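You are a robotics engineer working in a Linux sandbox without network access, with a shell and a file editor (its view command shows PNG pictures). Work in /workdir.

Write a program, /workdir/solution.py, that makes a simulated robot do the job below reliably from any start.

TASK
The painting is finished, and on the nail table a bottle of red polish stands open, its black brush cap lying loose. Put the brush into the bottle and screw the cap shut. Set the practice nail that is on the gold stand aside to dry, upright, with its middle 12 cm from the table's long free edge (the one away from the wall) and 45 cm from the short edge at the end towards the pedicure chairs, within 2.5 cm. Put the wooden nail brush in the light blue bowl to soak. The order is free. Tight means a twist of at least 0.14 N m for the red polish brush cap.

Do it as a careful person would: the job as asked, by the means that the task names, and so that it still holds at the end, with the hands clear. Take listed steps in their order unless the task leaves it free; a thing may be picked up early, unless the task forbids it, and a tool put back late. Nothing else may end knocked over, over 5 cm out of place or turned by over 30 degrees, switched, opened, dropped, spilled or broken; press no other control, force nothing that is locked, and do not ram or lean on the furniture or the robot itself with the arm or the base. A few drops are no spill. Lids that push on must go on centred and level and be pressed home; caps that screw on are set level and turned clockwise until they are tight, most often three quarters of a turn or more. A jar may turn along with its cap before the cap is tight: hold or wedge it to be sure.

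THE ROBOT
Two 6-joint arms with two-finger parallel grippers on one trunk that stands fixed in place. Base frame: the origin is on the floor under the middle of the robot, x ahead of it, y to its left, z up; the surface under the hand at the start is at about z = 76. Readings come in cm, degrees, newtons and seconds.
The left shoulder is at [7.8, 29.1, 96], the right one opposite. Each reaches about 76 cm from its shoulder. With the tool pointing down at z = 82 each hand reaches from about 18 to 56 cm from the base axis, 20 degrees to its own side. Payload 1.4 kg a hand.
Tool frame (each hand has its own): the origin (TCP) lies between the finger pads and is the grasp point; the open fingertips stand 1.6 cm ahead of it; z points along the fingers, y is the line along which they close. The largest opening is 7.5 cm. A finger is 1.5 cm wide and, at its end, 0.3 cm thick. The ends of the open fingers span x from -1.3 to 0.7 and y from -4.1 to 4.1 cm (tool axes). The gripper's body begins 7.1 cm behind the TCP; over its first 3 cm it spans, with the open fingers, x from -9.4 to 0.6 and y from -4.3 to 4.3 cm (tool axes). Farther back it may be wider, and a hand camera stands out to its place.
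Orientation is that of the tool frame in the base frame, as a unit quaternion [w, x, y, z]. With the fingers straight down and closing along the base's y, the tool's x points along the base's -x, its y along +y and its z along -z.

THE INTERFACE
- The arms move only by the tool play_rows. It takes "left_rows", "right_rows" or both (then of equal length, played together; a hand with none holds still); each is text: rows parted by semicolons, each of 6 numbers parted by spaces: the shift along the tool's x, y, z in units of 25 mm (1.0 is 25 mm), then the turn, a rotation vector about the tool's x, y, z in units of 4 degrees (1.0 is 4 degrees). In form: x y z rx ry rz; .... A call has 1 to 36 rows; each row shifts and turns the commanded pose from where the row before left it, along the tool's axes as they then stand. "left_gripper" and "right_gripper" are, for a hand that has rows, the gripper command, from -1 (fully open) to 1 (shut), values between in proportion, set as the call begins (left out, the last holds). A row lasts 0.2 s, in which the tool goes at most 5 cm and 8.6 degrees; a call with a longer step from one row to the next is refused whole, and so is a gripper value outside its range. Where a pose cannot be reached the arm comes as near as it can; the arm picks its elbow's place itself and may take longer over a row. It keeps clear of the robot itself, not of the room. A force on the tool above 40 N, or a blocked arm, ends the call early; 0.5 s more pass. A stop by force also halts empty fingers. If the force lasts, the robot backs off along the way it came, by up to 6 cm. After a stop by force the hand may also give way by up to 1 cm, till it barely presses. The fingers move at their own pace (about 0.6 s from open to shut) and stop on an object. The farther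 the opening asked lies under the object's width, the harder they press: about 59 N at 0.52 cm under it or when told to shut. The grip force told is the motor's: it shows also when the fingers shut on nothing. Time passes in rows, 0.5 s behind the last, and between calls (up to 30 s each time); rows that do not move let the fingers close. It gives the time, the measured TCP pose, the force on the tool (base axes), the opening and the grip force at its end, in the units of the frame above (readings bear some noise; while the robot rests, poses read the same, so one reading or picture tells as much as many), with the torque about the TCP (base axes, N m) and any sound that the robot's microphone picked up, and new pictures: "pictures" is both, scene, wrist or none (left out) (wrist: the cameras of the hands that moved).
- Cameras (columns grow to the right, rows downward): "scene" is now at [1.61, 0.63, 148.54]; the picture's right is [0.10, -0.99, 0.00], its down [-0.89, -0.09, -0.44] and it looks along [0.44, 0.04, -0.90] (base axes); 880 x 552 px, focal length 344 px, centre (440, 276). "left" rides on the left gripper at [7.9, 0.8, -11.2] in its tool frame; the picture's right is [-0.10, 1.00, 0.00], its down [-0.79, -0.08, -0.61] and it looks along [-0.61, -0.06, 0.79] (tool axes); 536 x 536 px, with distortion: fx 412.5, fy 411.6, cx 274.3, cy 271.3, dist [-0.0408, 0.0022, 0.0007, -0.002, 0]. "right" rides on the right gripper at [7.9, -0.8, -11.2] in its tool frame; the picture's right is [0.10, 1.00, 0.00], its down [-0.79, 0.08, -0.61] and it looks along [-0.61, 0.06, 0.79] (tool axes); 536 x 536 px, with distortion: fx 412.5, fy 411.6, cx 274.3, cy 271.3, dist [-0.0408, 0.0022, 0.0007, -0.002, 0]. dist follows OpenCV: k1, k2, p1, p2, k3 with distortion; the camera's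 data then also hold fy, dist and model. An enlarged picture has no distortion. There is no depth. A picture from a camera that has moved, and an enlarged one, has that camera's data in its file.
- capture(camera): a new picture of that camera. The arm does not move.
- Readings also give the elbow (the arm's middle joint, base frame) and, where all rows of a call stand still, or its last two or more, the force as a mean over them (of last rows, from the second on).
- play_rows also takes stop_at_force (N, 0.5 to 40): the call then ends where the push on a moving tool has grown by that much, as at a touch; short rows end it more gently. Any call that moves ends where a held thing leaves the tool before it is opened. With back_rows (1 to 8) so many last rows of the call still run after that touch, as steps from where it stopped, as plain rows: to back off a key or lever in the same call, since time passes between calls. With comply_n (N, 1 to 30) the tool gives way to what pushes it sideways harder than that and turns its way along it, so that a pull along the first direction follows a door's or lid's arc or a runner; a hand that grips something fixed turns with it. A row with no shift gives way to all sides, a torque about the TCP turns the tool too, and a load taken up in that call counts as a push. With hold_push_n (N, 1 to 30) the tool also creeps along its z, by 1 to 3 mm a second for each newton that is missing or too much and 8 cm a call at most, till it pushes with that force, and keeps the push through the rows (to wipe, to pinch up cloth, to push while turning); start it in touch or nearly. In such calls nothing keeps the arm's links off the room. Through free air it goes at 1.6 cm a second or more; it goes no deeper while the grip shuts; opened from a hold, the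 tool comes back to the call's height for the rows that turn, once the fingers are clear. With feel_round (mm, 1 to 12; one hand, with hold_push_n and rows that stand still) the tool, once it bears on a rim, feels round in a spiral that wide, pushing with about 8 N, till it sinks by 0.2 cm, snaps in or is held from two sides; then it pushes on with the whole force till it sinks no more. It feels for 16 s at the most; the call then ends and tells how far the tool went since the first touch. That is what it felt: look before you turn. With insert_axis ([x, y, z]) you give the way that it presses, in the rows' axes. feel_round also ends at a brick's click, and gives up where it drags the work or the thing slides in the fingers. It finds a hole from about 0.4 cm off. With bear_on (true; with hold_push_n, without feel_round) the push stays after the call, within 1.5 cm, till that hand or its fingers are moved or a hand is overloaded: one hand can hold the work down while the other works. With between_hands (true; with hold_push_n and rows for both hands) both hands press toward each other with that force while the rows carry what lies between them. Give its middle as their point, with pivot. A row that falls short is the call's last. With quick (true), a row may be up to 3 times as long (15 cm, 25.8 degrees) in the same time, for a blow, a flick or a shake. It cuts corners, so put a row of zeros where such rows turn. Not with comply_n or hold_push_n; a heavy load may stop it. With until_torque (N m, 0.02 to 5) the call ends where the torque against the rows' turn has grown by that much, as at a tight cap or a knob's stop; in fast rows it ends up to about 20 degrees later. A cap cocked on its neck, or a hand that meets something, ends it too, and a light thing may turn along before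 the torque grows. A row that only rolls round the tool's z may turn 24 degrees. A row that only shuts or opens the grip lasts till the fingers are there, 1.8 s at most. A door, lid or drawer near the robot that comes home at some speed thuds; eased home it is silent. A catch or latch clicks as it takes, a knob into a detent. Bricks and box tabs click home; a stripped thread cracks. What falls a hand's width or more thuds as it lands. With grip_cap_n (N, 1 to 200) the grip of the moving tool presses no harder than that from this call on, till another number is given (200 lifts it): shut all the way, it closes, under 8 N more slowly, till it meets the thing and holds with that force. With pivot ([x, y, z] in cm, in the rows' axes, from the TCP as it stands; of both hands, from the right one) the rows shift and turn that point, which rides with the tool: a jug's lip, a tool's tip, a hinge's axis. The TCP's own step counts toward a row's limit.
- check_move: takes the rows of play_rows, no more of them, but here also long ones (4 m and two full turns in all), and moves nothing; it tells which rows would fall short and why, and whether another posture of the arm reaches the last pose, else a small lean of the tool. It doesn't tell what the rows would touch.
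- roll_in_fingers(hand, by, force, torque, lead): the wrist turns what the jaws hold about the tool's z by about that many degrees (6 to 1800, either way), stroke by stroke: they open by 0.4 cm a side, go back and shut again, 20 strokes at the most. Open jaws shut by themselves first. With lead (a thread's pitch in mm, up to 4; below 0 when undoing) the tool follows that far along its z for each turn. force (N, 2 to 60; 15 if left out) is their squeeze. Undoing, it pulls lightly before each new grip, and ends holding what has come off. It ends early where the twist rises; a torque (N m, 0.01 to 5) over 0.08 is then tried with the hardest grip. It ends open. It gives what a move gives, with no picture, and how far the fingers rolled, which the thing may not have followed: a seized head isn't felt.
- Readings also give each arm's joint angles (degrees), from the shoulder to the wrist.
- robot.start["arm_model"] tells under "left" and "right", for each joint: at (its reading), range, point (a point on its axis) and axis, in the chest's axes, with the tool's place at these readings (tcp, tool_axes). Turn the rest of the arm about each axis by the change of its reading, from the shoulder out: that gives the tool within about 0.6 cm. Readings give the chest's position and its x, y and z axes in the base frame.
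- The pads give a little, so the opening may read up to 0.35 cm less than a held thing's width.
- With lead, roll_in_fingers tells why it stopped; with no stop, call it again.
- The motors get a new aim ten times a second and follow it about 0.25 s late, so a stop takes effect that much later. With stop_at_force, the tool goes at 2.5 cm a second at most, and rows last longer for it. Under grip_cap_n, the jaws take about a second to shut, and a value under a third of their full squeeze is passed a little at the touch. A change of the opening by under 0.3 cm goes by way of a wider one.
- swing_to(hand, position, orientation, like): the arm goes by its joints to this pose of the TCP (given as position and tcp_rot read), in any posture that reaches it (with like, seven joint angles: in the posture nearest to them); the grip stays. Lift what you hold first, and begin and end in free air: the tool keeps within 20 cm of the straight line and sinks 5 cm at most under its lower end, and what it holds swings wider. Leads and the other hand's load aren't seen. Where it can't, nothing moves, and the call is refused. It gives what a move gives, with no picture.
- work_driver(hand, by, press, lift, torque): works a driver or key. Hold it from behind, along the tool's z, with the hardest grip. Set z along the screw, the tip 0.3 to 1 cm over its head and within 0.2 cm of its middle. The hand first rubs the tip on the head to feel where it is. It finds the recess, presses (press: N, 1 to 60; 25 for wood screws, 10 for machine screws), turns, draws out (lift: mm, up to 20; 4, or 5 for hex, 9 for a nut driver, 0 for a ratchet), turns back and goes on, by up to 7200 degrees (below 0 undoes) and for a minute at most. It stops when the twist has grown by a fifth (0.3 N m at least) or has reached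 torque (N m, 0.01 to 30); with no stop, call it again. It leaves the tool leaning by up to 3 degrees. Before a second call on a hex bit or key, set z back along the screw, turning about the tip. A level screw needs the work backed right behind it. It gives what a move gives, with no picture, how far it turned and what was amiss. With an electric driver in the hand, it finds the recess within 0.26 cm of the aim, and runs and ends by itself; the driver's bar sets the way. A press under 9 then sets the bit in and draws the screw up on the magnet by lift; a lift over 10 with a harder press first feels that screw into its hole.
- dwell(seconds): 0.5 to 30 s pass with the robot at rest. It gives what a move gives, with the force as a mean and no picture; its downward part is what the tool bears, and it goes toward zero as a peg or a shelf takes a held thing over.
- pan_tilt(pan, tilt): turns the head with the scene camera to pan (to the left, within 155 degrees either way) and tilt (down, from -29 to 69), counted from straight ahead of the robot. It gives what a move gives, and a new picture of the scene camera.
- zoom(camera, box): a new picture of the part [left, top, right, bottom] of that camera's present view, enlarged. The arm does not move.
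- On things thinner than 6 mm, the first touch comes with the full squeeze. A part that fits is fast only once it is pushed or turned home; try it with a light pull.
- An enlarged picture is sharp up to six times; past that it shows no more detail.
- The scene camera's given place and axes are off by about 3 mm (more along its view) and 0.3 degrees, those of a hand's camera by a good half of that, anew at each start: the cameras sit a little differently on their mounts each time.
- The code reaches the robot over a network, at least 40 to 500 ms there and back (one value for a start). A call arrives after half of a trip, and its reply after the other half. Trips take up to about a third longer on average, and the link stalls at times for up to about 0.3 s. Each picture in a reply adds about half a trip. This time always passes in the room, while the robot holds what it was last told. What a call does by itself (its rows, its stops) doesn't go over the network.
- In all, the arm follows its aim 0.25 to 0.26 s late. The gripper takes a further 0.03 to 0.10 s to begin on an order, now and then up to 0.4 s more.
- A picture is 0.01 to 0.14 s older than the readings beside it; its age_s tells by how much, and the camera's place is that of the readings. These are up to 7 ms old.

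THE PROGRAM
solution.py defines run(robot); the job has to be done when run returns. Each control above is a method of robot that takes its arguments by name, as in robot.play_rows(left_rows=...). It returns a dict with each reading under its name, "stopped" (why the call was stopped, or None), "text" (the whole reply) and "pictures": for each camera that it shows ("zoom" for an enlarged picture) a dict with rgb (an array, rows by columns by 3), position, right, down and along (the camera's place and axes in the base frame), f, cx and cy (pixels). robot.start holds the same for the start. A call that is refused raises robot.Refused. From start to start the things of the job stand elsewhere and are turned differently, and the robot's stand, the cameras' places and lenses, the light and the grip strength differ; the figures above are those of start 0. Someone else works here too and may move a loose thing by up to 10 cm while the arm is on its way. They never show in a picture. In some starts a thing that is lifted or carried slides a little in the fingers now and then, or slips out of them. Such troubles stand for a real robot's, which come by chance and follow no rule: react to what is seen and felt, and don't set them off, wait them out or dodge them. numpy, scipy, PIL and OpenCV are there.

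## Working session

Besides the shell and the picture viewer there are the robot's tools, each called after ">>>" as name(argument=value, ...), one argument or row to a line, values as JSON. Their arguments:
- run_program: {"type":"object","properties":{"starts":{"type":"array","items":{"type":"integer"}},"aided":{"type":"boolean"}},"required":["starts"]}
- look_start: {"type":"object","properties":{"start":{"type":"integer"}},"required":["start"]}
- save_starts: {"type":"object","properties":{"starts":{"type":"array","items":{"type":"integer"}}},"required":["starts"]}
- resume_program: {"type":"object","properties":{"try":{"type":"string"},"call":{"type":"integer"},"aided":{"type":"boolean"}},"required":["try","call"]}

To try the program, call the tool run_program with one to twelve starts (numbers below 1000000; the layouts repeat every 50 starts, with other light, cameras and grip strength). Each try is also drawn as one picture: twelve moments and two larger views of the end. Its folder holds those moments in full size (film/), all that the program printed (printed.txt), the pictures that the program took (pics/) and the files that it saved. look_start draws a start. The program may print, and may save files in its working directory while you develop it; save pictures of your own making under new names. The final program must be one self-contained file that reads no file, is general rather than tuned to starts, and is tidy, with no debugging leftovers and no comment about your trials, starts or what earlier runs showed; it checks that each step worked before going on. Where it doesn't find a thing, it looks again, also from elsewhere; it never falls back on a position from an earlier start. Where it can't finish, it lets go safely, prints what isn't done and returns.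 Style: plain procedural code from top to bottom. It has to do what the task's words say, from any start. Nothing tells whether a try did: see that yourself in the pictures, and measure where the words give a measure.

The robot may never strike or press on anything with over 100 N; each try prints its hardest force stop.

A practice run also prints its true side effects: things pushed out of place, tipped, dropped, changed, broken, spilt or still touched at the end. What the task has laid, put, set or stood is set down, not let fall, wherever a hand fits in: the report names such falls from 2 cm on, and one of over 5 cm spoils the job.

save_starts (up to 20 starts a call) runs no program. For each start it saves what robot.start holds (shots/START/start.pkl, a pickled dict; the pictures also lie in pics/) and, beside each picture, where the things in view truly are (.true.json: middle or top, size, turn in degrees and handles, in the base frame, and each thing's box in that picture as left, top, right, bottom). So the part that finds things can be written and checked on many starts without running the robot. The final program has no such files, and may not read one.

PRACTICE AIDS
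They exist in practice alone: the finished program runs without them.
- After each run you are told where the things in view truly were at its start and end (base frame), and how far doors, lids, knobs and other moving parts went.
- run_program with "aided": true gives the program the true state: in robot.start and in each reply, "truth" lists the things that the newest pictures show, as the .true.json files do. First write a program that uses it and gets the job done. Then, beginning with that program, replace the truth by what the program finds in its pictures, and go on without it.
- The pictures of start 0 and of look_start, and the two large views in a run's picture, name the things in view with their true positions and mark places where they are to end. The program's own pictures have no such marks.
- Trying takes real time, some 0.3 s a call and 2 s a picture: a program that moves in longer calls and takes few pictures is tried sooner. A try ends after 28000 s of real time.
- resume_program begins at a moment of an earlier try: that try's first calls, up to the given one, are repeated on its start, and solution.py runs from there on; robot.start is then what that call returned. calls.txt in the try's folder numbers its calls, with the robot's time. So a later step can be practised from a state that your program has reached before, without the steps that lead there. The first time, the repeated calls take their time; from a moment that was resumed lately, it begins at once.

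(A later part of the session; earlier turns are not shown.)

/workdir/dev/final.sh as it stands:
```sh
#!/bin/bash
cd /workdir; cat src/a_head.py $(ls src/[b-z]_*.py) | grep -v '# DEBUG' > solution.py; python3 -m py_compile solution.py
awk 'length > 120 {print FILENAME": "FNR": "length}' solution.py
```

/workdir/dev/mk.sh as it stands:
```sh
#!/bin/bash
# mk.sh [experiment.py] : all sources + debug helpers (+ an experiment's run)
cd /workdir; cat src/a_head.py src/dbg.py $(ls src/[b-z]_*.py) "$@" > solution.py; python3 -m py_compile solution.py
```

>>> run_program(
  starts=[3000,3001,3002,3003,3004,3005,3006,3007,3008,3009,3010,3011],
)

```text
start 3000: the program ran to its end; ended at 607 s after 317 calls; force stops 0; side effects: none; picture: runs/068_start3000/film.png
truly, at the start (base frame, cm): red polish middle [37.4, 3.0, 78.4], turned -71.0 degrees; practice nail on the gold stand middle [60.5, -12.4, 77.3], turned 7.0 degrees; nail table top [65.5, -2.5, 76.0], turned 0.0 degrees; nail brush middle [57.6, 18.0, 77.7], turned 130.0 degrees; soak bowl middle [45.2, -13.1, 78.8], turned -115.0 degrees; red polish brush cap middle [44.6, -2.1, 77.1], turned 3.0 degrees; pink polish brush cap middle [60.0, 5.0, 80.2], turned -90.0 degrees; pink polish middle [60.0, 5.0, 78.4], turned -90.0 degrees; practice nail on the grey stand middle [59.7, -18.5, 77.3], turned 0.0 degrees
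truly, at the end (base frame, cm): red polish middle [37.6, 2.8, 78.4], turned -70.0 degrees; practice nail on the gold stand middle [40.4, 24.8, 77.3], turned 5.0 degrees; nail table top [65.5, -2.5, 76.0], turned 0.0 degrees; nail brush middle [45.4, -13.2, 79.5], turned 140.0 degrees; soak bowl middle [45.3, -13.2, 78.8], turned -116.0 degrees
truly, parts that move: nail lamp key slides from 0 (shut) to 2 (open) mm: -0 at the start, -0 to -0 on the way, -0 at the end
The cap is tight after 375 degrees, at 0.57 N m.
Setback in putting the nail brush in the bowl: the left arm stopped short (stopped in row 9 (left hand): the held thing left the tool).
All three jobs are done.

start 3001: the program ran to its end; ended at 807 s after 437 calls; force stops 0; side effects: none; picture: runs/068_start3001/film.png
truly, at the start (base frame, cm): red polish middle [62.4, 10.9, 78.4], turned -159.0 degrees; practice nail on the gold stand middle [58.3, -10.1, 77.3], turned 89.0 degrees; nail table top [70.5, -7.5, 76.0], turned 0.0 degrees; nail brush middle [69.9, 18.5, 77.7], turned -20.0 degrees; soak bowl middle [51.5, -28.6, 78.8], turned 16.0 degrees; red polish brush cap middle [50.3, -10.1, 77.1], turned 0.0 degrees; pink polish brush cap middle [65.0, 0.0, 80.2], turned -90.0 degrees; practice nail on the grey stand middle [64.7, -23.5, 77.3], turned 0.0 degrees; pink polish middle [65.0, 0.0, 78.4], turned -90.0 degrees; coral polish brush cap middle [71.0, -7.0, 80.2], turned -70.0 degrees
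truly, at the end (base frame, cm): red polish middle [62.9, 10.4, 78.4], turned -155.0 degrees; practice nail on the gold stand middle [45.1, 20.1, 77.3], turned 141.0 degrees; nail table top [70.5, -7.5, 76.0], turned 0.0 degrees; nail brush middle [51.6, -28.5, 79.4], turned 179.0 degrees; soak bowl middle [51.5, -28.6, 78.8], turned 16.0 degrees
truly, parts that move: nail lamp key slides from 0 (shut) to 2 (open) mm: -0 at the start, -0 to -0 on the way, -0 at the end
The cap is tight after 367 degrees, at 0.58 N m.
All three jobs are done.

start 3002: the program ran to its end; ended at 608 s after 409 calls; force stops 0; side effects: none; picture: runs/068_start3002/film.png
truly, at the start (base frame, cm): red polish middle [49.2, 1.9, 78.4], turned 147.0 degrees; practice nail on the gold stand middle [61.5, -0.4, 77.3], turned -43.0 degrees; nail table top [60.5, -7.5, 76.0], turned 0.0 degrees; nail brush middle [57.7, 14.5, 77.7], turned -51.0 degrees; soak bowl middle [40.8, -26.8, 78.8], turned 148.0 degrees; red polish brush cap middle [40.3, -10.1, 77.1], turned 0.0 degrees; pink polish brush cap middle [55.0, 0.0, 80.2], turned -90.0 degrees; pink polish middle [55.0, 0.0, 78.4], turned -90.0 degrees; coral polish brush cap middle [61.0, -7.0, 80.2], turned -70.0 degrees; practice nail on the grey stand middle [54.7, -23.5, 77.3], turned 0.0 degrees; coral polish middle [61.0, -7.0, 78.4], turned -70.0 degrees
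truly, at the end (base frame, cm): red polish middle [49.8, 1.9, 78.4], turned 164.0 degrees; practice nail on the gold stand middle [35.5, 20.2, 77.3], turned 72.0 degrees; nail table top [60.5, -7.5, 76.0], turned 0.0 degrees; nail brush middle [40.9, -26.8, 79.4], turned 79.0 degrees; soak bowl middle [40.8, -26.8, 78.8], turned 148.0 degrees
truly, parts that move: nail lamp key slides from 0 (shut) to 2 (open) mm: -0 at the start, -0 to -0 on the way, -0 at the end
The cap is tight after 365 degrees, at 0.67 N m.
Setback in putting the nail brush in the bowl: the right arm stopped short (stopped in row 9 (right hand): the held thing left the tool).
All three jobs are done.

start 3003: the program ran to its end; ended at 639 s after 416 calls; force stops 0; side effects: none; picture: runs/068_start3003/film.png
truly, at the start (base frame, cm): red polish middle [64.9, 0.7, 78.4], turned -19.0 degrees; practice nail on the gold stand middle [61.5, -23.1, 77.3], turned 98.0 degrees; nail table top [70.5, -12.5, 76.0], turned 0.0 degrees; nail brush middle [68.1, 12.7, 77.7], turned -91.0 degrees; soak bowl middle [47.7, -38.1, 78.8], turned 21.0 degrees; red polish brush cap middle [50.3, -15.1, 77.1], turned 0.0 degrees; pink polish brush cap middle [65.0, -5.0, 80.2], turned -90.0 degrees; pink polish middle [65.0, -5.0, 78.4], turned -90.0 degrees; practice nail on the grey stand middle [64.7, -28.5, 77.3], turned 0.0 degrees
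truly, at the end (base frame, cm): red polish middle [65.6, 0.2, 78.4], turned -10.0 degrees; practice nail on the gold stand middle [45.1, 15.3, 77.3], turned 163.0 degrees; nail table top [70.5, -12.5, 76.0], turned 0.0 degrees; nail brush middle [47.7, -37.9, 79.4], turned -165.0 degrees; soak bowl middle [47.7, -38.1, 78.8], turned 21.0 degrees
truly, parts that move: nail lamp key slides from 0 (shut) to 2 (open) mm: -0 at the start, -0 to -0 on the way, -0 at the end
The cap is tight after 367 degrees, at 0.71 N m.
All three jobs are done.

start 3004: the program ran to its end; ended at 652 s after 351 calls; force stops 0; side effects: none; picture: runs/068_start3004/film.png
truly, at the start (base frame, cm): red polish middle [47.0, 18.9, 78.4], turned -62.0 degrees; practice nail on the gold stand middle [55.1, -4.6, 77.3], turned 89.0 degrees; nail table top [65.5, -7.5, 76.0], turned 0.0 degrees; nail brush middle [59.3, 26.5, 77.7], turned 113.0 degrees; soak bowl middle [43.1, -23.0, 78.8], turned 28.0 degrees; red polish brush cap middle [45.3, -10.1, 77.1], turned 0.0 degrees; pink polish brush cap middle [60.0, 0.0, 80.2], turned -90.0 degrees; pink polish middle [60.0, 0.0, 78.4], turned -90.0 degrees; practice nail on the grey stand middle [59.7, -23.5, 77.3], turned 0.0 degrees; coral polish brush cap middle [66.0, -7.0, 80.2], turned -70.0 degrees
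truly, at the end (base frame, cm): red polish middle [46.9, 19.0, 78.4], turned -67.0 degrees; practice nail on the gold stand middle [39.8, 19.7, 77.3], turned 128.0 degrees; nail table top [65.5, -7.5, 76.0], turned 0.0 degrees; nail brush middle [43.1, -22.9, 79.4], turned -179.0 degrees; soak bowl middle [43.1, -23.0, 78.8], turned 28.0 degrees
truly, parts that move: nail lamp key slides from 0 (shut) to 2 (open) mm: -0 at the start, -0 to -0 on the way, -0 at the end; massage lotion pump slides from 0 (shut) to 13 (open) mm: -0 at the start, -0 to -0 on the way, -0 at the end
The cap is tight after 372 degrees, at 0.59 N m.
Setback in setting the practice nail aside: the stand is no longer where it was.
All three jobs are done.

start 3005: the program ran to its end; ended at 557 s after 355 calls; force stops 0; side effects: none; picture: runs/068_start3005/film.png
truly, at the start (base frame, cm): red polish middle [54.9, 0.3, 78.4], turned 145.0 degrees; practice nail on the gold stand middle [52.3, -15.5, 77.3], turned -108.0 degrees; nail table top [70.5, -7.5, 76.0], turned 0.0 degrees; nail brush middle [65.8, 21.5, 77.7], turned 166.0 degrees; soak bowl middle [39.7, -22.6, 78.8], turned -80.0 degrees; red polish brush cap middle [50.3, -10.1, 77.1], turned 0.0 degrees; pink polish brush cap middle [65.0, 0.0, 80.2], turned -90.0 degrees
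truly, at the end (base frame, cm): red polish middle [55.6, 0.1, 78.4], turned 127.0 degrees; practice nail on the gold stand middle [45.1, 20.4, 77.3], turned 13.0 degrees; nail table top [70.5, -7.5, 76.0], turned 0.0 degrees; nail brush middle [39.8, -22.5, 79.3], turned 113.0 degrees; soak bowl middle [39.7, -22.6, 78.8], turned -80.0 degrees
truly, parts that move: nail lamp key slides from 0 (shut) to 2 (open) mm: -0 at the start, -0 to -0 on the way, -0 at the end
The cap is tight after 372 degrees, at 0.67 N m.
All three jobs are done.

start 3006: the program ran to its end; ended at 574 s after 378 calls; force stops 0; side effects: none; picture: runs/068_start3006/film.png
truly, at the start (base frame, cm): red polish middle [56.8, 7.6, 78.4], turned -80.0 degrees; practice nail on the gold stand middle [52.8, -2.1, 77.3], turned -52.0 degrees; nail table top [65.5, -7.5, 76.0], turned 0.0 degrees; nail brush middle [65.8, 21.4, 77.7], turned 53.0 degrees; soak bowl middle [46.4, -20.4, 78.8], turned 59.0 degrees; red polish brush cap middle [45.3, -10.1, 77.1], turned 0.0 degrees; pink polish brush cap middle [60.0, 0.0, 80.2], turned -90.0 degrees; pink polish middle [60.0, 0.0, 78.4], turned -90.0 degrees; practice nail on the grey stand middle [59.7, -23.5, 77.3], turned 0.0 degrees; coral polish brush cap middle [66.0, -7.0, 80.2], turned -70.0 degrees
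truly, at the end (base frame, cm): red polish middle [57.5, 7.2, 78.4], turned -85.0 degrees; practice nail on the gold stand middle [39.9, 19.4, 77.3], turned -53.0 degrees; nail table top [65.5, -7.5, 76.0], turned 0.0 degrees; nail brush middle [46.3, -20.3, 79.4], turned 90.0 degrees; soak bowl middle [46.4, -20.4, 78.8], turned 59.0 degrees
truly, parts that move: nail lamp key slides from 0 (shut) to 2 (open) mm: -0 at the start, -0 to -0 on the way, -0 at the end
The cap is tight after 375 degrees, at 0.59 N m.
All three jobs are done.

start 3007: the program ran to its end; ended at 516 s after 340 calls; force stops 0; side effects: none; picture: runs/068_start3007/film.png
truly, at the start (base frame, cm): red polish middle [50.7, 9.4, 78.4], turned -10.0 degrees; practice nail on the gold stand middle [52.0, -15.4, 77.3], turned -176.0 degrees; nail table top [65.5, -7.5, 76.0], turned 0.0 degrees; nail brush middle [58.5, 24.3, 77.7], turned 171.0 degrees; soak bowl middle [42.2, -34.6, 78.8], turned -91.0 degrees; red polish brush cap middle [45.3, -10.1, 77.1], turned 0.0 degrees; pink polish brush cap middle [60.0, 0.0, 80.2], turned -90.0 degrees; pink polish middle [60.0, 0.0, 78.4], turned -90.0 degrees; practice nail on the grey stand middle [59.7, -23.5, 77.3], turned 0.0 degrees; coral polish brush cap middle [66.0, -7.0, 80.2], turned -70.0 degrees
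truly, at the end (base frame, cm): red polish middle [51.4, 9.1, 78.4], turned 30.0 degrees; practice nail on the gold stand middle [39.8, 20.1, 77.3], turned -129.0 degrees; nail table top [65.5, -7.5, 76.0], turned 0.0 degrees; nail brush middle [42.4, -34.3, 79.3], turned 12.0 degrees; soak bowl middle [42.2, -34.6, 78.8], turned -91.0 degrees
truly, parts that move: nail lamp key slides from 0 (shut) to 2 (open) mm: -0 at the start, -0 to -0 on the way, -0 at the end; massage lotion pump slides from 0 (shut) to 13 (open) mm: -0 at the start, -0 to -0 on the way, -0 at the end
The cap is tight after 367 degrees, at 0.56 N m.
All three jobs are done.

start 3008: the program ran to its end; ended at 630 s after 361 calls; force stops 0; side effects: none; picture: runs/068_start3008/film.png
truly, at the start (base frame, cm): red polish middle [52.5, 18.5, 78.4], turned 43.0 degrees; practice nail on the gold stand middle [59.1, -0.2, 77.3], turned -30.0 degrees; nail table top [70.5, -2.5, 76.0], turned 0.0 degrees; nail brush middle [67.0, 13.9, 77.7], turned -11.0 degrees; soak bowl middle [49.6, -22.9, 78.8], turned 27.0 degrees; red polish brush cap middle [50.3, -5.1, 77.1], turned 0.0 degrees; pink polish brush cap middle [65.0, 5.0, 80.2], turned -90.0 degrees; pink polish middle [65.0, 5.0, 78.4], turned -90.0 degrees
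truly, at the end (base frame, cm): red polish middle [52.4, 18.9, 78.4], turned 43.0 degrees; practice nail on the gold stand middle [45.0, 25.1, 77.3], turned -75.0 degrees; nail table top [70.5, -2.5, 76.0], turned 0.0 degrees; nail brush middle [49.5, -22.8, 79.4], turned -180.0 degrees; soak bowl middle [49.6, -22.9, 78.8], turned 27.0 degrees
truly, parts that move: nail lamp key slides from 0 (shut) to 2 (open) mm: -0 at the start, -0 to -0 on the way, -0 at the end
The cap is tight after 372 degrees, at 0.55 N m.
Setback in setting the practice nail aside: the stand is not where it was seen.
All three jobs are done.

start 3009: the program ran to its end; ended at 639 s after 354 calls; force stops 0; side effects: none; picture: runs/068_start3009/film.png
truly, at the start (base frame, cm): red polish middle [32.6, -6.7, 78.4], turned -180.0 degrees; practice nail on the gold stand middle [61.7, -2.5, 77.3], turned -70.0 degrees; nail table top [60.5, -12.5, 76.0], turned 0.0 degrees; nail brush middle [58.8, 4.3, 77.7], turned -166.0 degrees; soak bowl middle [35.3, -24.4, 78.8], turned -131.0 degrees; red polish brush cap middle [40.3, -15.1, 77.1], turned 0.0 degrees; pink polish brush cap middle [55.0, -5.0, 80.2], turned -90.0 degrees; practice nail on the grey stand middle [54.7, -28.5, 77.3], turned 0.0 degrees; pink polish middle [55.0, -5.0, 78.4], turned -90.0 degrees; coral polish brush cap middle [61.0, -12.0, 80.2], turned -70.0 degrees; coral polish middle [61.0, -12.0, 78.4], turned -70.0 degrees; practice nail on the green stand middle [65.0, -25.0, 77.3], turned 0.0 degrees
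truly, at the end (base frame, cm): red polish middle [33.4, -7.7, 78.4], turned 165.0 degrees; practice nail on the gold stand middle [35.4, 15.1, 77.3], turned -90.0 degrees; nail table top [60.5, -12.5, 76.0], turned 0.0 degrees; nail brush middle [35.6, -24.8, 79.3], turned 138.0 degrees; soak bowl middle [35.3, -24.4, 78.8], turned -131.0 degrees
truly, parts that move: nail lamp key slides from 0 (shut) to 2 (open) mm: -0 at the start, -0 to -0 on the way, -0 at the end
The cap is tight after 375 degrees, at 0.64 N m.
All three jobs are done.

start 3010: the program ran to its end; ended at 489 s after 343 calls; force stops 0; side effects: none; picture: runs/068_start3010/film.png
truly, at the start (base frame, cm): red polish middle [38.2, 6.8, 78.4], turned -157.0 degrees; practice nail on the gold stand middle [46.5, -6.1, 77.3], turned 38.0 degrees; nail table top [60.5, -2.5, 76.0], turned 0.0 degrees; nail brush middle [64.4, 9.3, 77.7], turned 14.0 degrees; soak bowl middle [32.0, -15.6, 78.8], turned 127.0 degrees; red polish brush cap middle [40.3, -5.1, 77.1], turned 0.0 degrees; pink polish brush cap middle [55.0, 5.0, 80.2], turned -90.0 degrees; pink polish middle [55.0, 5.0, 78.4], turned -90.0 degrees; practice nail on the grey stand middle [54.7, -18.5, 77.3], turned 0.0 degrees; coral polish brush cap middle [61.0, -2.0, 80.2], turned -70.0 degrees; practice nail on the black stand middle [55.9, -26.0, 77.3], turned 0.0 degrees; coral polish middle [61.0, -2.0, 78.4], turned -70.0 degrees
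truly, at the end (base frame, cm): red polish middle [38.8, 6.3, 78.4], turned -170.0 degrees; practice nail on the gold stand middle [34.7, 24.9, 77.3], turned 111.0 degrees; nail table top [60.5, -2.5, 76.0], turned 0.0 degrees; nail brush middle [31.8, -15.5, 79.4], turned -34.0 degrees; soak bowl middle [32.0, -15.6, 78.8], turned 127.0 degrees
truly, parts that move: nail lamp key slides from 0 (shut) to 2 (open) mm: -0 at the start, -0 to -0 on the way, -0 at the end
The cap is tight after 372 degrees, at 0.62 N m.
All three jobs are done.

start 3011: the program ran to its end; ended at 596 s after 417 calls; force stops 0; side effects: none; picture: runs/068_start3011/film.png
truly, at the start (base frame, cm): red polish middle [40.7, 17.9, 78.4], turned -7.0 degrees; practice nail on the gold stand middle [56.1, 4.4, 77.3], turned 132.0 degrees; nail table top [65.8, 12.7, 76.0], turned 45.0 degrees; nail brush middle [33.7, 29.5, 77.7], turned 12.0 degrees; soak bowl middle [60.9, -22.9, 78.8], turned -10.0 degrees; yellow hand towel middle [28.7, 54.4, 76.3], its own corners [[28.3, 32.9, 76.3], [48.7, 52.5, 76.3], [29.5, 73.9, 76.3], [9.1, 54.3, 76.3]], 100% lying open; lotion cup middle [32.5, 74.9, 78.5], turned 45.0 degrees; nail lamp key middle [53.7, 39.6, 85.9], slid to -0.0 (shut 0.0, open 0.2); red polish brush cap middle [53.3, -3.4, 77.1], turned 45.0 degrees; massage lotion pump middle [51.0, 70.8, 91.6], slid to -0.0 (shut 0.0, open 1.3); pink polish brush cap middle [56.6, 14.1, 80.2], turned -45.0 degrees; nail lamp middle [56.6, 42.4, 80.8], turned 45.0 degrees; massage lotion bottle middle [52.0, 71.8, 82.1], turned -45.0 degrees; pink polish middle [56.6, 14.1, 78.4], turned -45.0 degrees; nail lamp plug middle [60.4, 70.2, 96.0], turned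 -45.0 degrees; kitchen timer middle [41.7, 81.3, 77.7], turned -45.0 degrees
truly, at the end (base frame, cm): red polish middle [40.6, 18.2, 78.4], turned -11.0 degrees; practice nail on the gold stand middle [28.9, 13.9, 77.3], turned 11.0 degrees; nail table top [65.8, 12.7, 76.0], turned 45.0 degrees; nail brush middle [60.8, -22.8, 79.4], turned -160.0 degrees; soak bowl middle [60.9, -22.9, 78.8], turned -10.0 degrees
truly, parts that move: nail lamp key slides from 0 (shut) to 2 (open) mm: -0 at the start, -0 to -0 on the way, -0 at the end; massage lotion pump slides from 0 (shut) to 13 (open) mm: -0 at the start, -0 to -0 on the way, -0 at the end; dial turns from 0 (shut) to 355 (open) degrees: 0 at the start, 0 to 0 on the way, 0 at the end
The cap is tight after 402 degrees, at 0.61 N m.
Setback in setting the practice nail aside: the stand is not where it was seen.
All three jobs are done.
```

```bash
cd /workdir; ls runs/068_start3000 runs/068_start3000/film; cat dev/caps.py; du -sh runs; df -h /workdir | tail -1
```

```text
runs/068_start3000:
calls.txt
film
film.png
pics
printed.txt
solution.py

runs/068_start3000/film:
00_0s.png
01_36s.png
02_79s.png
03_120s.png
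04_163s.png
05_226s.png
06_278s.png
07_403s.png
08_463s.png
09_508s.png
10_561s.png
11_607s.png
import sys, glob, json
from PIL import Image, ImageDraw
run=sys.argv[1]; ims=[]
for d in sorted(glob.glob('/workdir/runs/%s_*'%run)):
    f=sorted(glob.glob(d+'/pics/*_zoom.png'))[-1]
    im=Image.open(f).convert('RGB'); w,h=im.size
    im=im.crop((w//2-130,h//2-160,w//2+130,h//2+140)); ImageDraw.Draw(im).text((4,4),d.split('_')[-1],fill=(0,0,255)); ims.append(im)
c=5; out=Image.new('RGB',(260*c,300*((len(ims)+c-1)//c)))
for i,im in enumerate(ims): out.paste(im,(260*(i%c),300*(i//c)))
out.save('/workdir/pics/caps_%s.png'%run)
20G	runs
/dev/vda        252G   22G   61G  26% /
```

```bash
cd /workdir; python3 dev/caps.py 068
```

```text
(no output)
```

View /workdir/pics/caps_068.png

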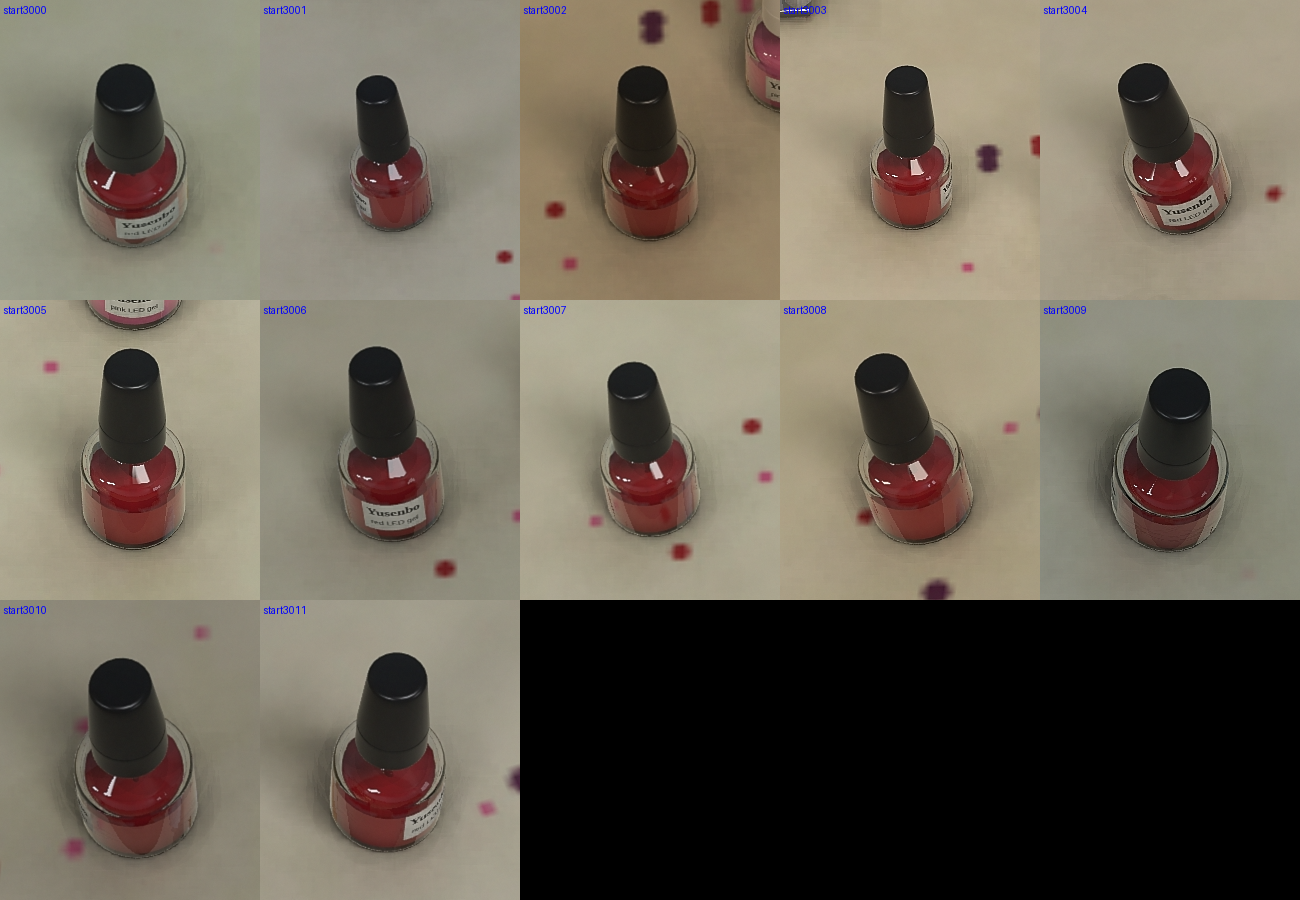

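View /workdir/runs/068_start3000/film.png

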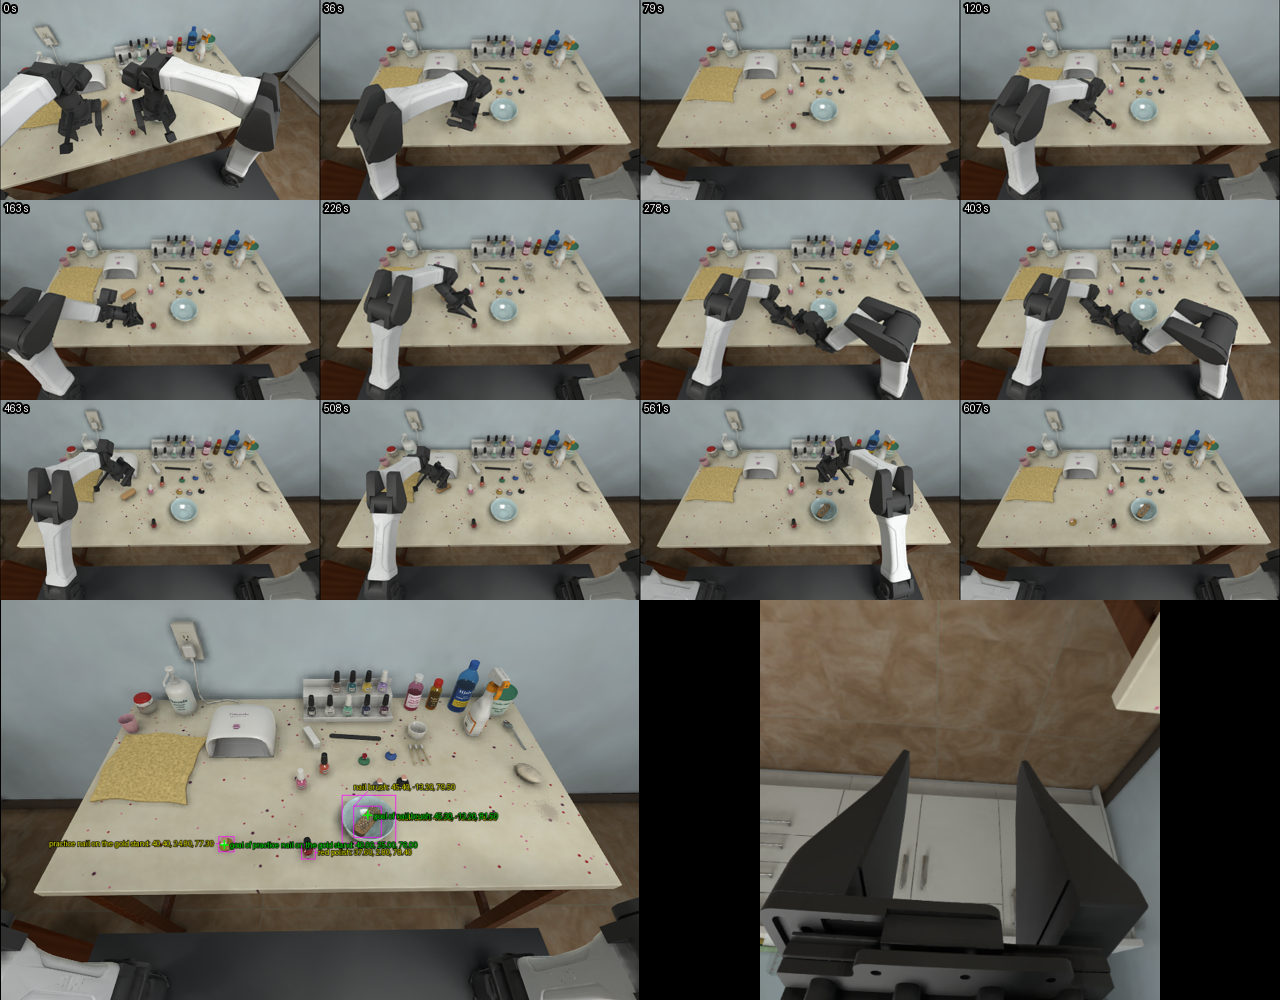

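```bash
cd /workdir; cat > dev/e_swung.py <<'E'


_measure = measure_cap
def measure_cap(world, hand):
    _measure(world, hand)
    world["measured"] = world.get("measured", 0) + 1
    if world["measured"] in (1, 3):
        raise RuntimeError("forced: cap has swung")
E
dev/mk.sh dev/e_swung.py; python3 -c "import solution"
```

```text
(no output)
```

>>> run_program(
  starts=[3012,3013,3014,3015,3016,3017,3018,3019],
)

```text
start 3012: the program ran to its end; ended at 636 s after 447 calls; force stops 0; side effects: none; picture: runs/069_start3012/film.png
truly, at the start (base frame, cm): red polish middle [50.6, -4.5, 78.4], turned -13.0 degrees; practice nail on the gold stand middle [64.0, -15.0, 77.3], turned -123.0 degrees; nail table top [70.5, -12.5, 76.0], turned 0.0 degrees; nail brush middle [61.3, 3.0, 77.7], turned -42.0 degrees; soak bowl middle [48.6, -34.2, 78.8], turned 102.0 degrees; red polish brush cap middle [50.3, -15.1, 77.1], turned 0.0 degrees; pink polish brush cap middle [65.0, -5.0, 80.2], turned -90.0 degrees; pink polish middle [65.0, -5.0, 78.4], turned -90.0 degrees; practice nail on the grey stand middle [64.7, -28.5, 77.3], turned 0.0 degrees
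truly, at the end (base frame, cm): red polish middle [51.1, -4.3, 78.4], turned -14.0 degrees; practice nail on the gold stand middle [44.6, 15.5, 77.3], turned -113.0 degrees; nail table top [70.5, -12.5, 76.0], turned 0.0 degrees; nail brush middle [48.5, -34.1, 79.4], turned 17.0 degrees; soak bowl middle [48.6, -34.2, 78.8], turned 102.0 degrees
truly, parts that move: nail lamp key slides from 0 (shut) to 2 (open) mm: -0 at the start, -0 to -0 on the way, -0 at the end
Setback in screwing the red polish shut: forced: cap has swung.
Setback in screwing the red polish shut: forced: cap has swung.
The cap is tight after 372 degrees, at 0.62 N m.
All three jobs are done.

start 3013: the program ran to its end; ended at 569 s after 419 calls; force stops 0; side effects: none; picture: runs/069_start3013/film.png
truly, at the start (base frame, cm): red polish middle [38.9, 2.1, 78.4], turned -89.0 degrees; practice nail on the gold stand middle [53.8, 4.6, 77.3], turned -178.0 degrees; nail table top [65.5, -2.5, 76.0], turned 0.0 degrees; nail brush middle [65.8, 22.8, 77.7], turned 140.0 degrees; soak bowl middle [42.7, -20.9, 78.8], turned -55.0 degrees; red polish brush cap middle [45.3, -5.1, 77.1], turned 0.0 degrees; pink polish brush cap middle [60.0, 5.0, 80.2], turned -90.0 degrees; pink polish middle [60.0, 5.0, 78.4], turned -90.0 degrees; practice nail on the grey stand middle [59.7, -18.5, 77.3], turned 0.0 degrees; coral polish brush cap middle [66.0, -2.0, 80.2], turned -70.0 degrees
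truly, at the end (base frame, cm): red polish middle [39.1, 2.0, 78.4], turned -97.0 degrees; practice nail on the gold stand middle [40.8, 24.1, 77.3], turned 117.0 degrees; nail table top [65.5, -2.5, 76.0], turned 0.0 degrees; nail brush middle [42.8, -21.1, 79.4], turned 117.0 degrees; soak bowl middle [42.7, -20.9, 78.8], turned -55.0 degrees
truly, parts that move: nail lamp key slides from 0 (shut) to 2 (open) mm: -0 at the start, -0 to -0 on the way, -0 at the end
Setback in screwing the red polish shut: forced: cap has swung.
Setback in screwing the red polish shut: forced: cap has swung.
Setback in setting the practice nail aside: the left arm stopped short (stopped in row 2 (left hand): the held thing left the tool).
The cap is tight after 382 degrees, at 0.59 N m.
All three jobs are done.

start 3014: the program ran to its end; ended at 640 s after 461 calls; force stops 0; side effects: none; picture: runs/069_start3014/film.png
truly, at the start (base frame, cm): red polish middle [54.6, 4.6, 78.4], turned 93.0 degrees; practice nail on the gold stand middle [62.9, -16.3, 77.3], turned 0.0 degrees; nail table top [65.5, -7.5, 76.0], turned 0.0 degrees; nail brush middle [65.9, 15.6, 77.7], turned 50.0 degrees; soak bowl middle [45.6, -18.9, 78.8], turned -112.0 degrees; red polish brush cap middle [45.0, -8.5, 77.1], turned 1.0 degrees; pink polish brush cap middle [60.0, 0.0, 80.2], turned -90.0 degrees; practice nail on the grey stand middle [59.7, -23.5, 77.3], turned 0.0 degrees; pink polish middle [60.0, 0.0, 78.4], turned -90.0 degrees; coral polish brush cap middle [66.0, -7.0, 80.2], turned -70.0 degrees; coral polish middle [66.0, -7.0, 78.4], turned -70.0 degrees
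truly, at the end (base frame, cm): red polish middle [55.8, 3.8, 78.4], turned 98.0 degrees; practice nail on the gold stand middle [40.1, 20.5, 77.3], turned -8.0 degrees; nail table top [65.5, -7.5, 76.0], turned 0.0 degrees; nail brush middle [45.5, -18.9, 79.3], turned 82.0 degrees; soak bowl middle [45.6, -18.9, 78.8], turned -112.0 degrees
truly, parts that move: nail lamp key slides from 0 (shut) to 2 (open) mm: -0 at the start, -0 to -0 on the way, -0 at the end
Setback in screwing the red polish shut: forced: cap has swung.
Setback in screwing the red polish shut: forced: cap has swung.
The cap is tight after 360 degrees, at 0.56 N m.
All three jobs are done.

start 3015: the program ran to its end; ended at 689 s after 473 calls; force stops 0; side effects: none; picture: runs/069_start3015/film.png
truly, at the start (base frame, cm): red polish middle [33.2, 7.1, 78.4], turned -2.0 degrees; practice nail on the gold stand middle [60.7, -13.1, 77.3], turned -66.0 degrees; nail table top [65.5, -7.5, 76.0], turned 0.0 degrees; nail brush middle [60.4, 8.3, 77.7], turned 36.0 degrees; soak bowl middle [40.0, -22.6, 78.8], turned -153.0 degrees; red polish brush cap middle [45.3, -10.1, 77.1], turned 0.0 degrees; pink polish brush cap middle [60.0, 0.0, 80.2], turned -90.0 degrees; practice nail on the grey stand middle [59.7, -23.5, 77.3], turned 0.0 degrees; pink polish middle [60.0, 0.0, 78.4], turned -90.0 degrees; coral polish brush cap middle [66.0, -7.0, 80.2], turned -70.0 degrees; practice nail on the black stand middle [60.9, -31.0, 77.3], turned 0.0 degrees; coral polish middle [66.0, -7.0, 78.4], turned -70.0 degrees
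truly, at the end (base frame, cm): red polish middle [34.6, 6.6, 78.4], turned 0.0 degrees; practice nail on the gold stand middle [39.7, 20.4, 77.3], turned -95.0 degrees; nail table top [65.5, -7.5, 76.0], turned 0.0 degrees; nail brush middle [40.1, -22.5, 79.4], turned 9.0 degrees; soak bowl middle [40.0, -22.6, 78.8], turned -153.0 degrees
truly, parts that move: nail lamp key slides from 0 (shut) to 2 (open) mm: -0 at the start, -0 to -0 on the way, -0 at the end
Setback in screwing the red polish shut: forced: cap has swung.
Setback in screwing the red polish shut: forced: cap has swung.
The cap is tight after 367 degrees, at 0.57 N m.
All three jobs are done.

start 3016: the program ran to its end; ended at 733 s after 460 calls; force stops 0; side effects: none; picture: runs/069_start3016/film.png
truly, at the start (base frame, cm): red polish middle [54.8, 7.3, 78.4], turned 68.0 degrees; practice nail on the gold stand middle [62.3, -8.1, 77.3], turned 144.0 degrees; nail table top [70.5, -2.5, 76.0], turned 0.0 degrees; nail brush middle [62.2, 33.1, 77.7], turned 4.0 degrees; soak bowl middle [42.3, -17.1, 78.8], turned 42.0 degrees; red polish brush cap middle [50.3, -5.1, 77.1], turned 0.0 degrees; pink polish brush cap middle [65.0, 5.0, 80.2], turned -90.0 degrees; pink polish middle [65.0, 5.0, 78.4], turned -90.0 degrees
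truly, at the end (base frame, cm): red polish middle [56.3, 6.8, 78.4], turned 51.0 degrees; practice nail on the gold stand middle [45.2, 24.9, 77.3], turned -159.0 degrees; nail table top [70.5, -2.5, 76.0], turned 0.0 degrees; nail brush middle [42.7, -22.7, 79.3], turned -48.0 degrees; soak bowl middle [42.5, -22.4, 78.8], turned 42.0 degrees
truly, parts that move: nail lamp key slides from 0 (shut) to 2 (open) mm: -0 at the start, -0 to -0 on the way, -0 at the end; massage lotion pump slides from 0 (shut) to 13 (open) mm: -0 at the start, -0 to -0 on the way, -0 at the end
Setback in screwing the red polish shut: the bowl is no longer where it was.
Setback in screwing the red polish shut: forced: cap has swung.
Setback in screwing the red polish shut: forced: cap has swung.
The cap is tight after 370 degrees, at 0.59 N m.
All three jobs are done.

start 3017: the program ran to its end; ended at 539 s after 379 calls; force stops 0; side effects: none; picture: runs/069_start3017/film.png
truly, at the start (base frame, cm): red polish middle [43.8, -1.2, 78.4], turned -79.0 degrees; practice nail on the gold stand middle [59.4, -7.8, 77.3], turned -46.0 degrees; nail table top [70.5, -7.5, 76.0], turned 0.0 degrees; nail brush middle [57.1, 18.8, 77.7], turned 26.0 degrees; soak bowl middle [38.2, -25.8, 78.8], turned -92.0 degrees; red polish brush cap middle [50.3, -10.1, 77.1], turned 0.0 degrees; pink polish brush cap middle [65.0, 0.0, 80.2], turned -90.0 degrees; practice nail on the grey stand middle [64.7, -23.5, 77.3], turned 0.0 degrees
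truly, at the end (base frame, cm): red polish middle [44.3, -0.2, 78.4], turned -92.0 degrees; practice nail on the gold stand middle [45.3, 19.2, 77.3], turned -1.0 degrees; nail table top [70.5, -7.5, 76.0], turned 0.0 degrees; nail brush middle [38.2, -26.2, 79.4], turned -45.0 degrees; soak bowl middle [38.2, -25.8, 78.8], turned -92.0 degrees
truly, parts that move: nail lamp key slides from 0 (shut) to 2 (open) mm: -0 at the start, -0 to -0 on the way, -0 at the end
Setback in screwing the red polish shut: forced: cap has swung.
Setback in screwing the red polish shut: forced: cap has swung.
The cap is tight after 382 degrees, at 0.60 N m.
All three jobs are done.

start 3018: the program ran to its end; ended at 553 s after 396 calls; force stops 0; side effects: none; picture: runs/069_start3018/film.png
truly, at the start (base frame, cm): red polish middle [38.8, 14.0, 78.4], turned -101.0 degrees; practice nail on the gold stand middle [54.0, -5.4, 77.3], turned 58.0 degrees; nail table top [65.5, -7.5, 76.0], turned 0.0 degrees; nail brush middle [61.8, 25.5, 77.7], turned -121.0 degrees; soak bowl middle [44.1, -18.7, 78.8], turned -148.0 degrees; red polish brush cap middle [45.4, -6.1, 77.1], turned -1.0 degrees; pink polish brush cap middle [60.0, 0.0, 80.2], turned -90.0 degrees; pink polish middle [60.0, 0.0, 78.4], turned -90.0 degrees; practice nail on the grey stand middle [59.7, -23.5, 77.3], turned 0.0 degrees; coral polish brush cap middle [66.0, -7.0, 80.2], turned -70.0 degrees
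truly, at the end (base frame, cm): red polish middle [39.0, 14.6, 78.4], turned -101.0 degrees; practice nail on the gold stand middle [39.6, 20.4, 77.3], turned -6.0 degrees; nail table top [65.5, -7.5, 76.0], turned 0.0 degrees; nail brush middle [44.2, -18.7, 79.4], turned 114.0 degrees; soak bowl middle [44.1, -18.7, 78.8], turned -148.0 degrees
truly, parts that move: nail lamp key slides from 0 (shut) to 2 (open) mm: -0 at the start, -0 to -0 on the way, -0 at the end; massage lotion pump slides from 0 (shut) to 13 (open) mm: -0 at the start, -0 to -0 on the way, -0 at the end
Setback in screwing the red polish shut: forced: cap has swung.
Setback in screwing the red polish shut: forced: cap has swung.
The cap is tight after 370 degrees, at 0.59 N m.
All three jobs are done.

start 3019: the program ran to its end; ended at 930 s after 602 calls; force stops 0; side effects: none; picture: runs/069_start3019/film.png
truly, at the start (base frame, cm): red polish middle [35.2, -38.7, 78.4], turned -43.0 degrees; practice nail on the gold stand middle [29.3, -40.9, 77.3], turned -150.0 degrees; nail table top [41.0, -51.6, 76.0], turned -45.0 degrees; nail brush middle [60.7, -22.1, 77.7], turned -66.0 degrees; soak bowl middle [6.2, -51.1, 78.8], turned 43.0 degrees; pink polish brush cap middle [42.4, -42.4, 80.2], turned -135.0 degrees; red polish brush cap middle [24.9, -39.2, 77.1], turned -45.0 degrees; coral polish brush cap middle [41.7, -51.6, 80.2], turned -115.0 degrees; pink polish middle [42.4, -42.4, 78.4], turned -135.0 degrees; coral polish middle [41.7, -51.6, 78.4], turned -115.0 degrees; practice nail on the grey stand middle [25.6, -58.8, 77.3], turned -45.0 degrees; practice nail on the green stand middle [35.4, -63.6, 77.3], turned -45.0 degrees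; white buffer block middle [54.4, -58.7, 77.2], turned -20.0 degrees; nail lamp key middle [67.9, -39.6, 85.9], slid to -0.0 (shut 0.0, open 0.2); black emery board middle [44.5, -70.0, 76.2], turned 39.0 degrees
truly, at the end (base frame, cm): red polish middle [36.1, -39.5, 78.4], turned -34.0 degrees; practice nail on the gold stand middle [43.1, -13.5, 77.3], turned 76.0 degrees; nail table top [41.0, -51.6, 76.0], turned -45.0 degrees; nail brush middle [6.0, -51.0, 79.3], turned -151.0 degrees; soak bowl middle [6.1, -51.1, 78.8], turned 43.0 degrees
truly, parts that move: nail lamp key slides from 0 (shut) to 2 (open) mm: -0 at the start, -0 to -0 on the way, -0 at the end; sanitiser spray trigger turns from 0 (shut) to 20 (open) degrees: -0 at the start, -0 to -0 on the way, -0 at the end; massage lotion pump slides from 0 (shut) to 13 (open) mm: -0 at the start, -0 to -0 on the way, -0 at the end
Setback in screwing the red polish shut: forced: cap has swung.
Setback in screwing the red polish shut: forced: cap has swung.
Setback in putting the nail brush in the bowl: the right arm stopped short (stopped in row 22 (right hand): the held thing left the tool).
The cap is tight after 375 degrees, at 0.68 N m.
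All three jobs are done.
```

```bash
cd /workdir; dev/final.sh; cmp solution.py dev/final_v6.py && echo same
```

```text
same
```

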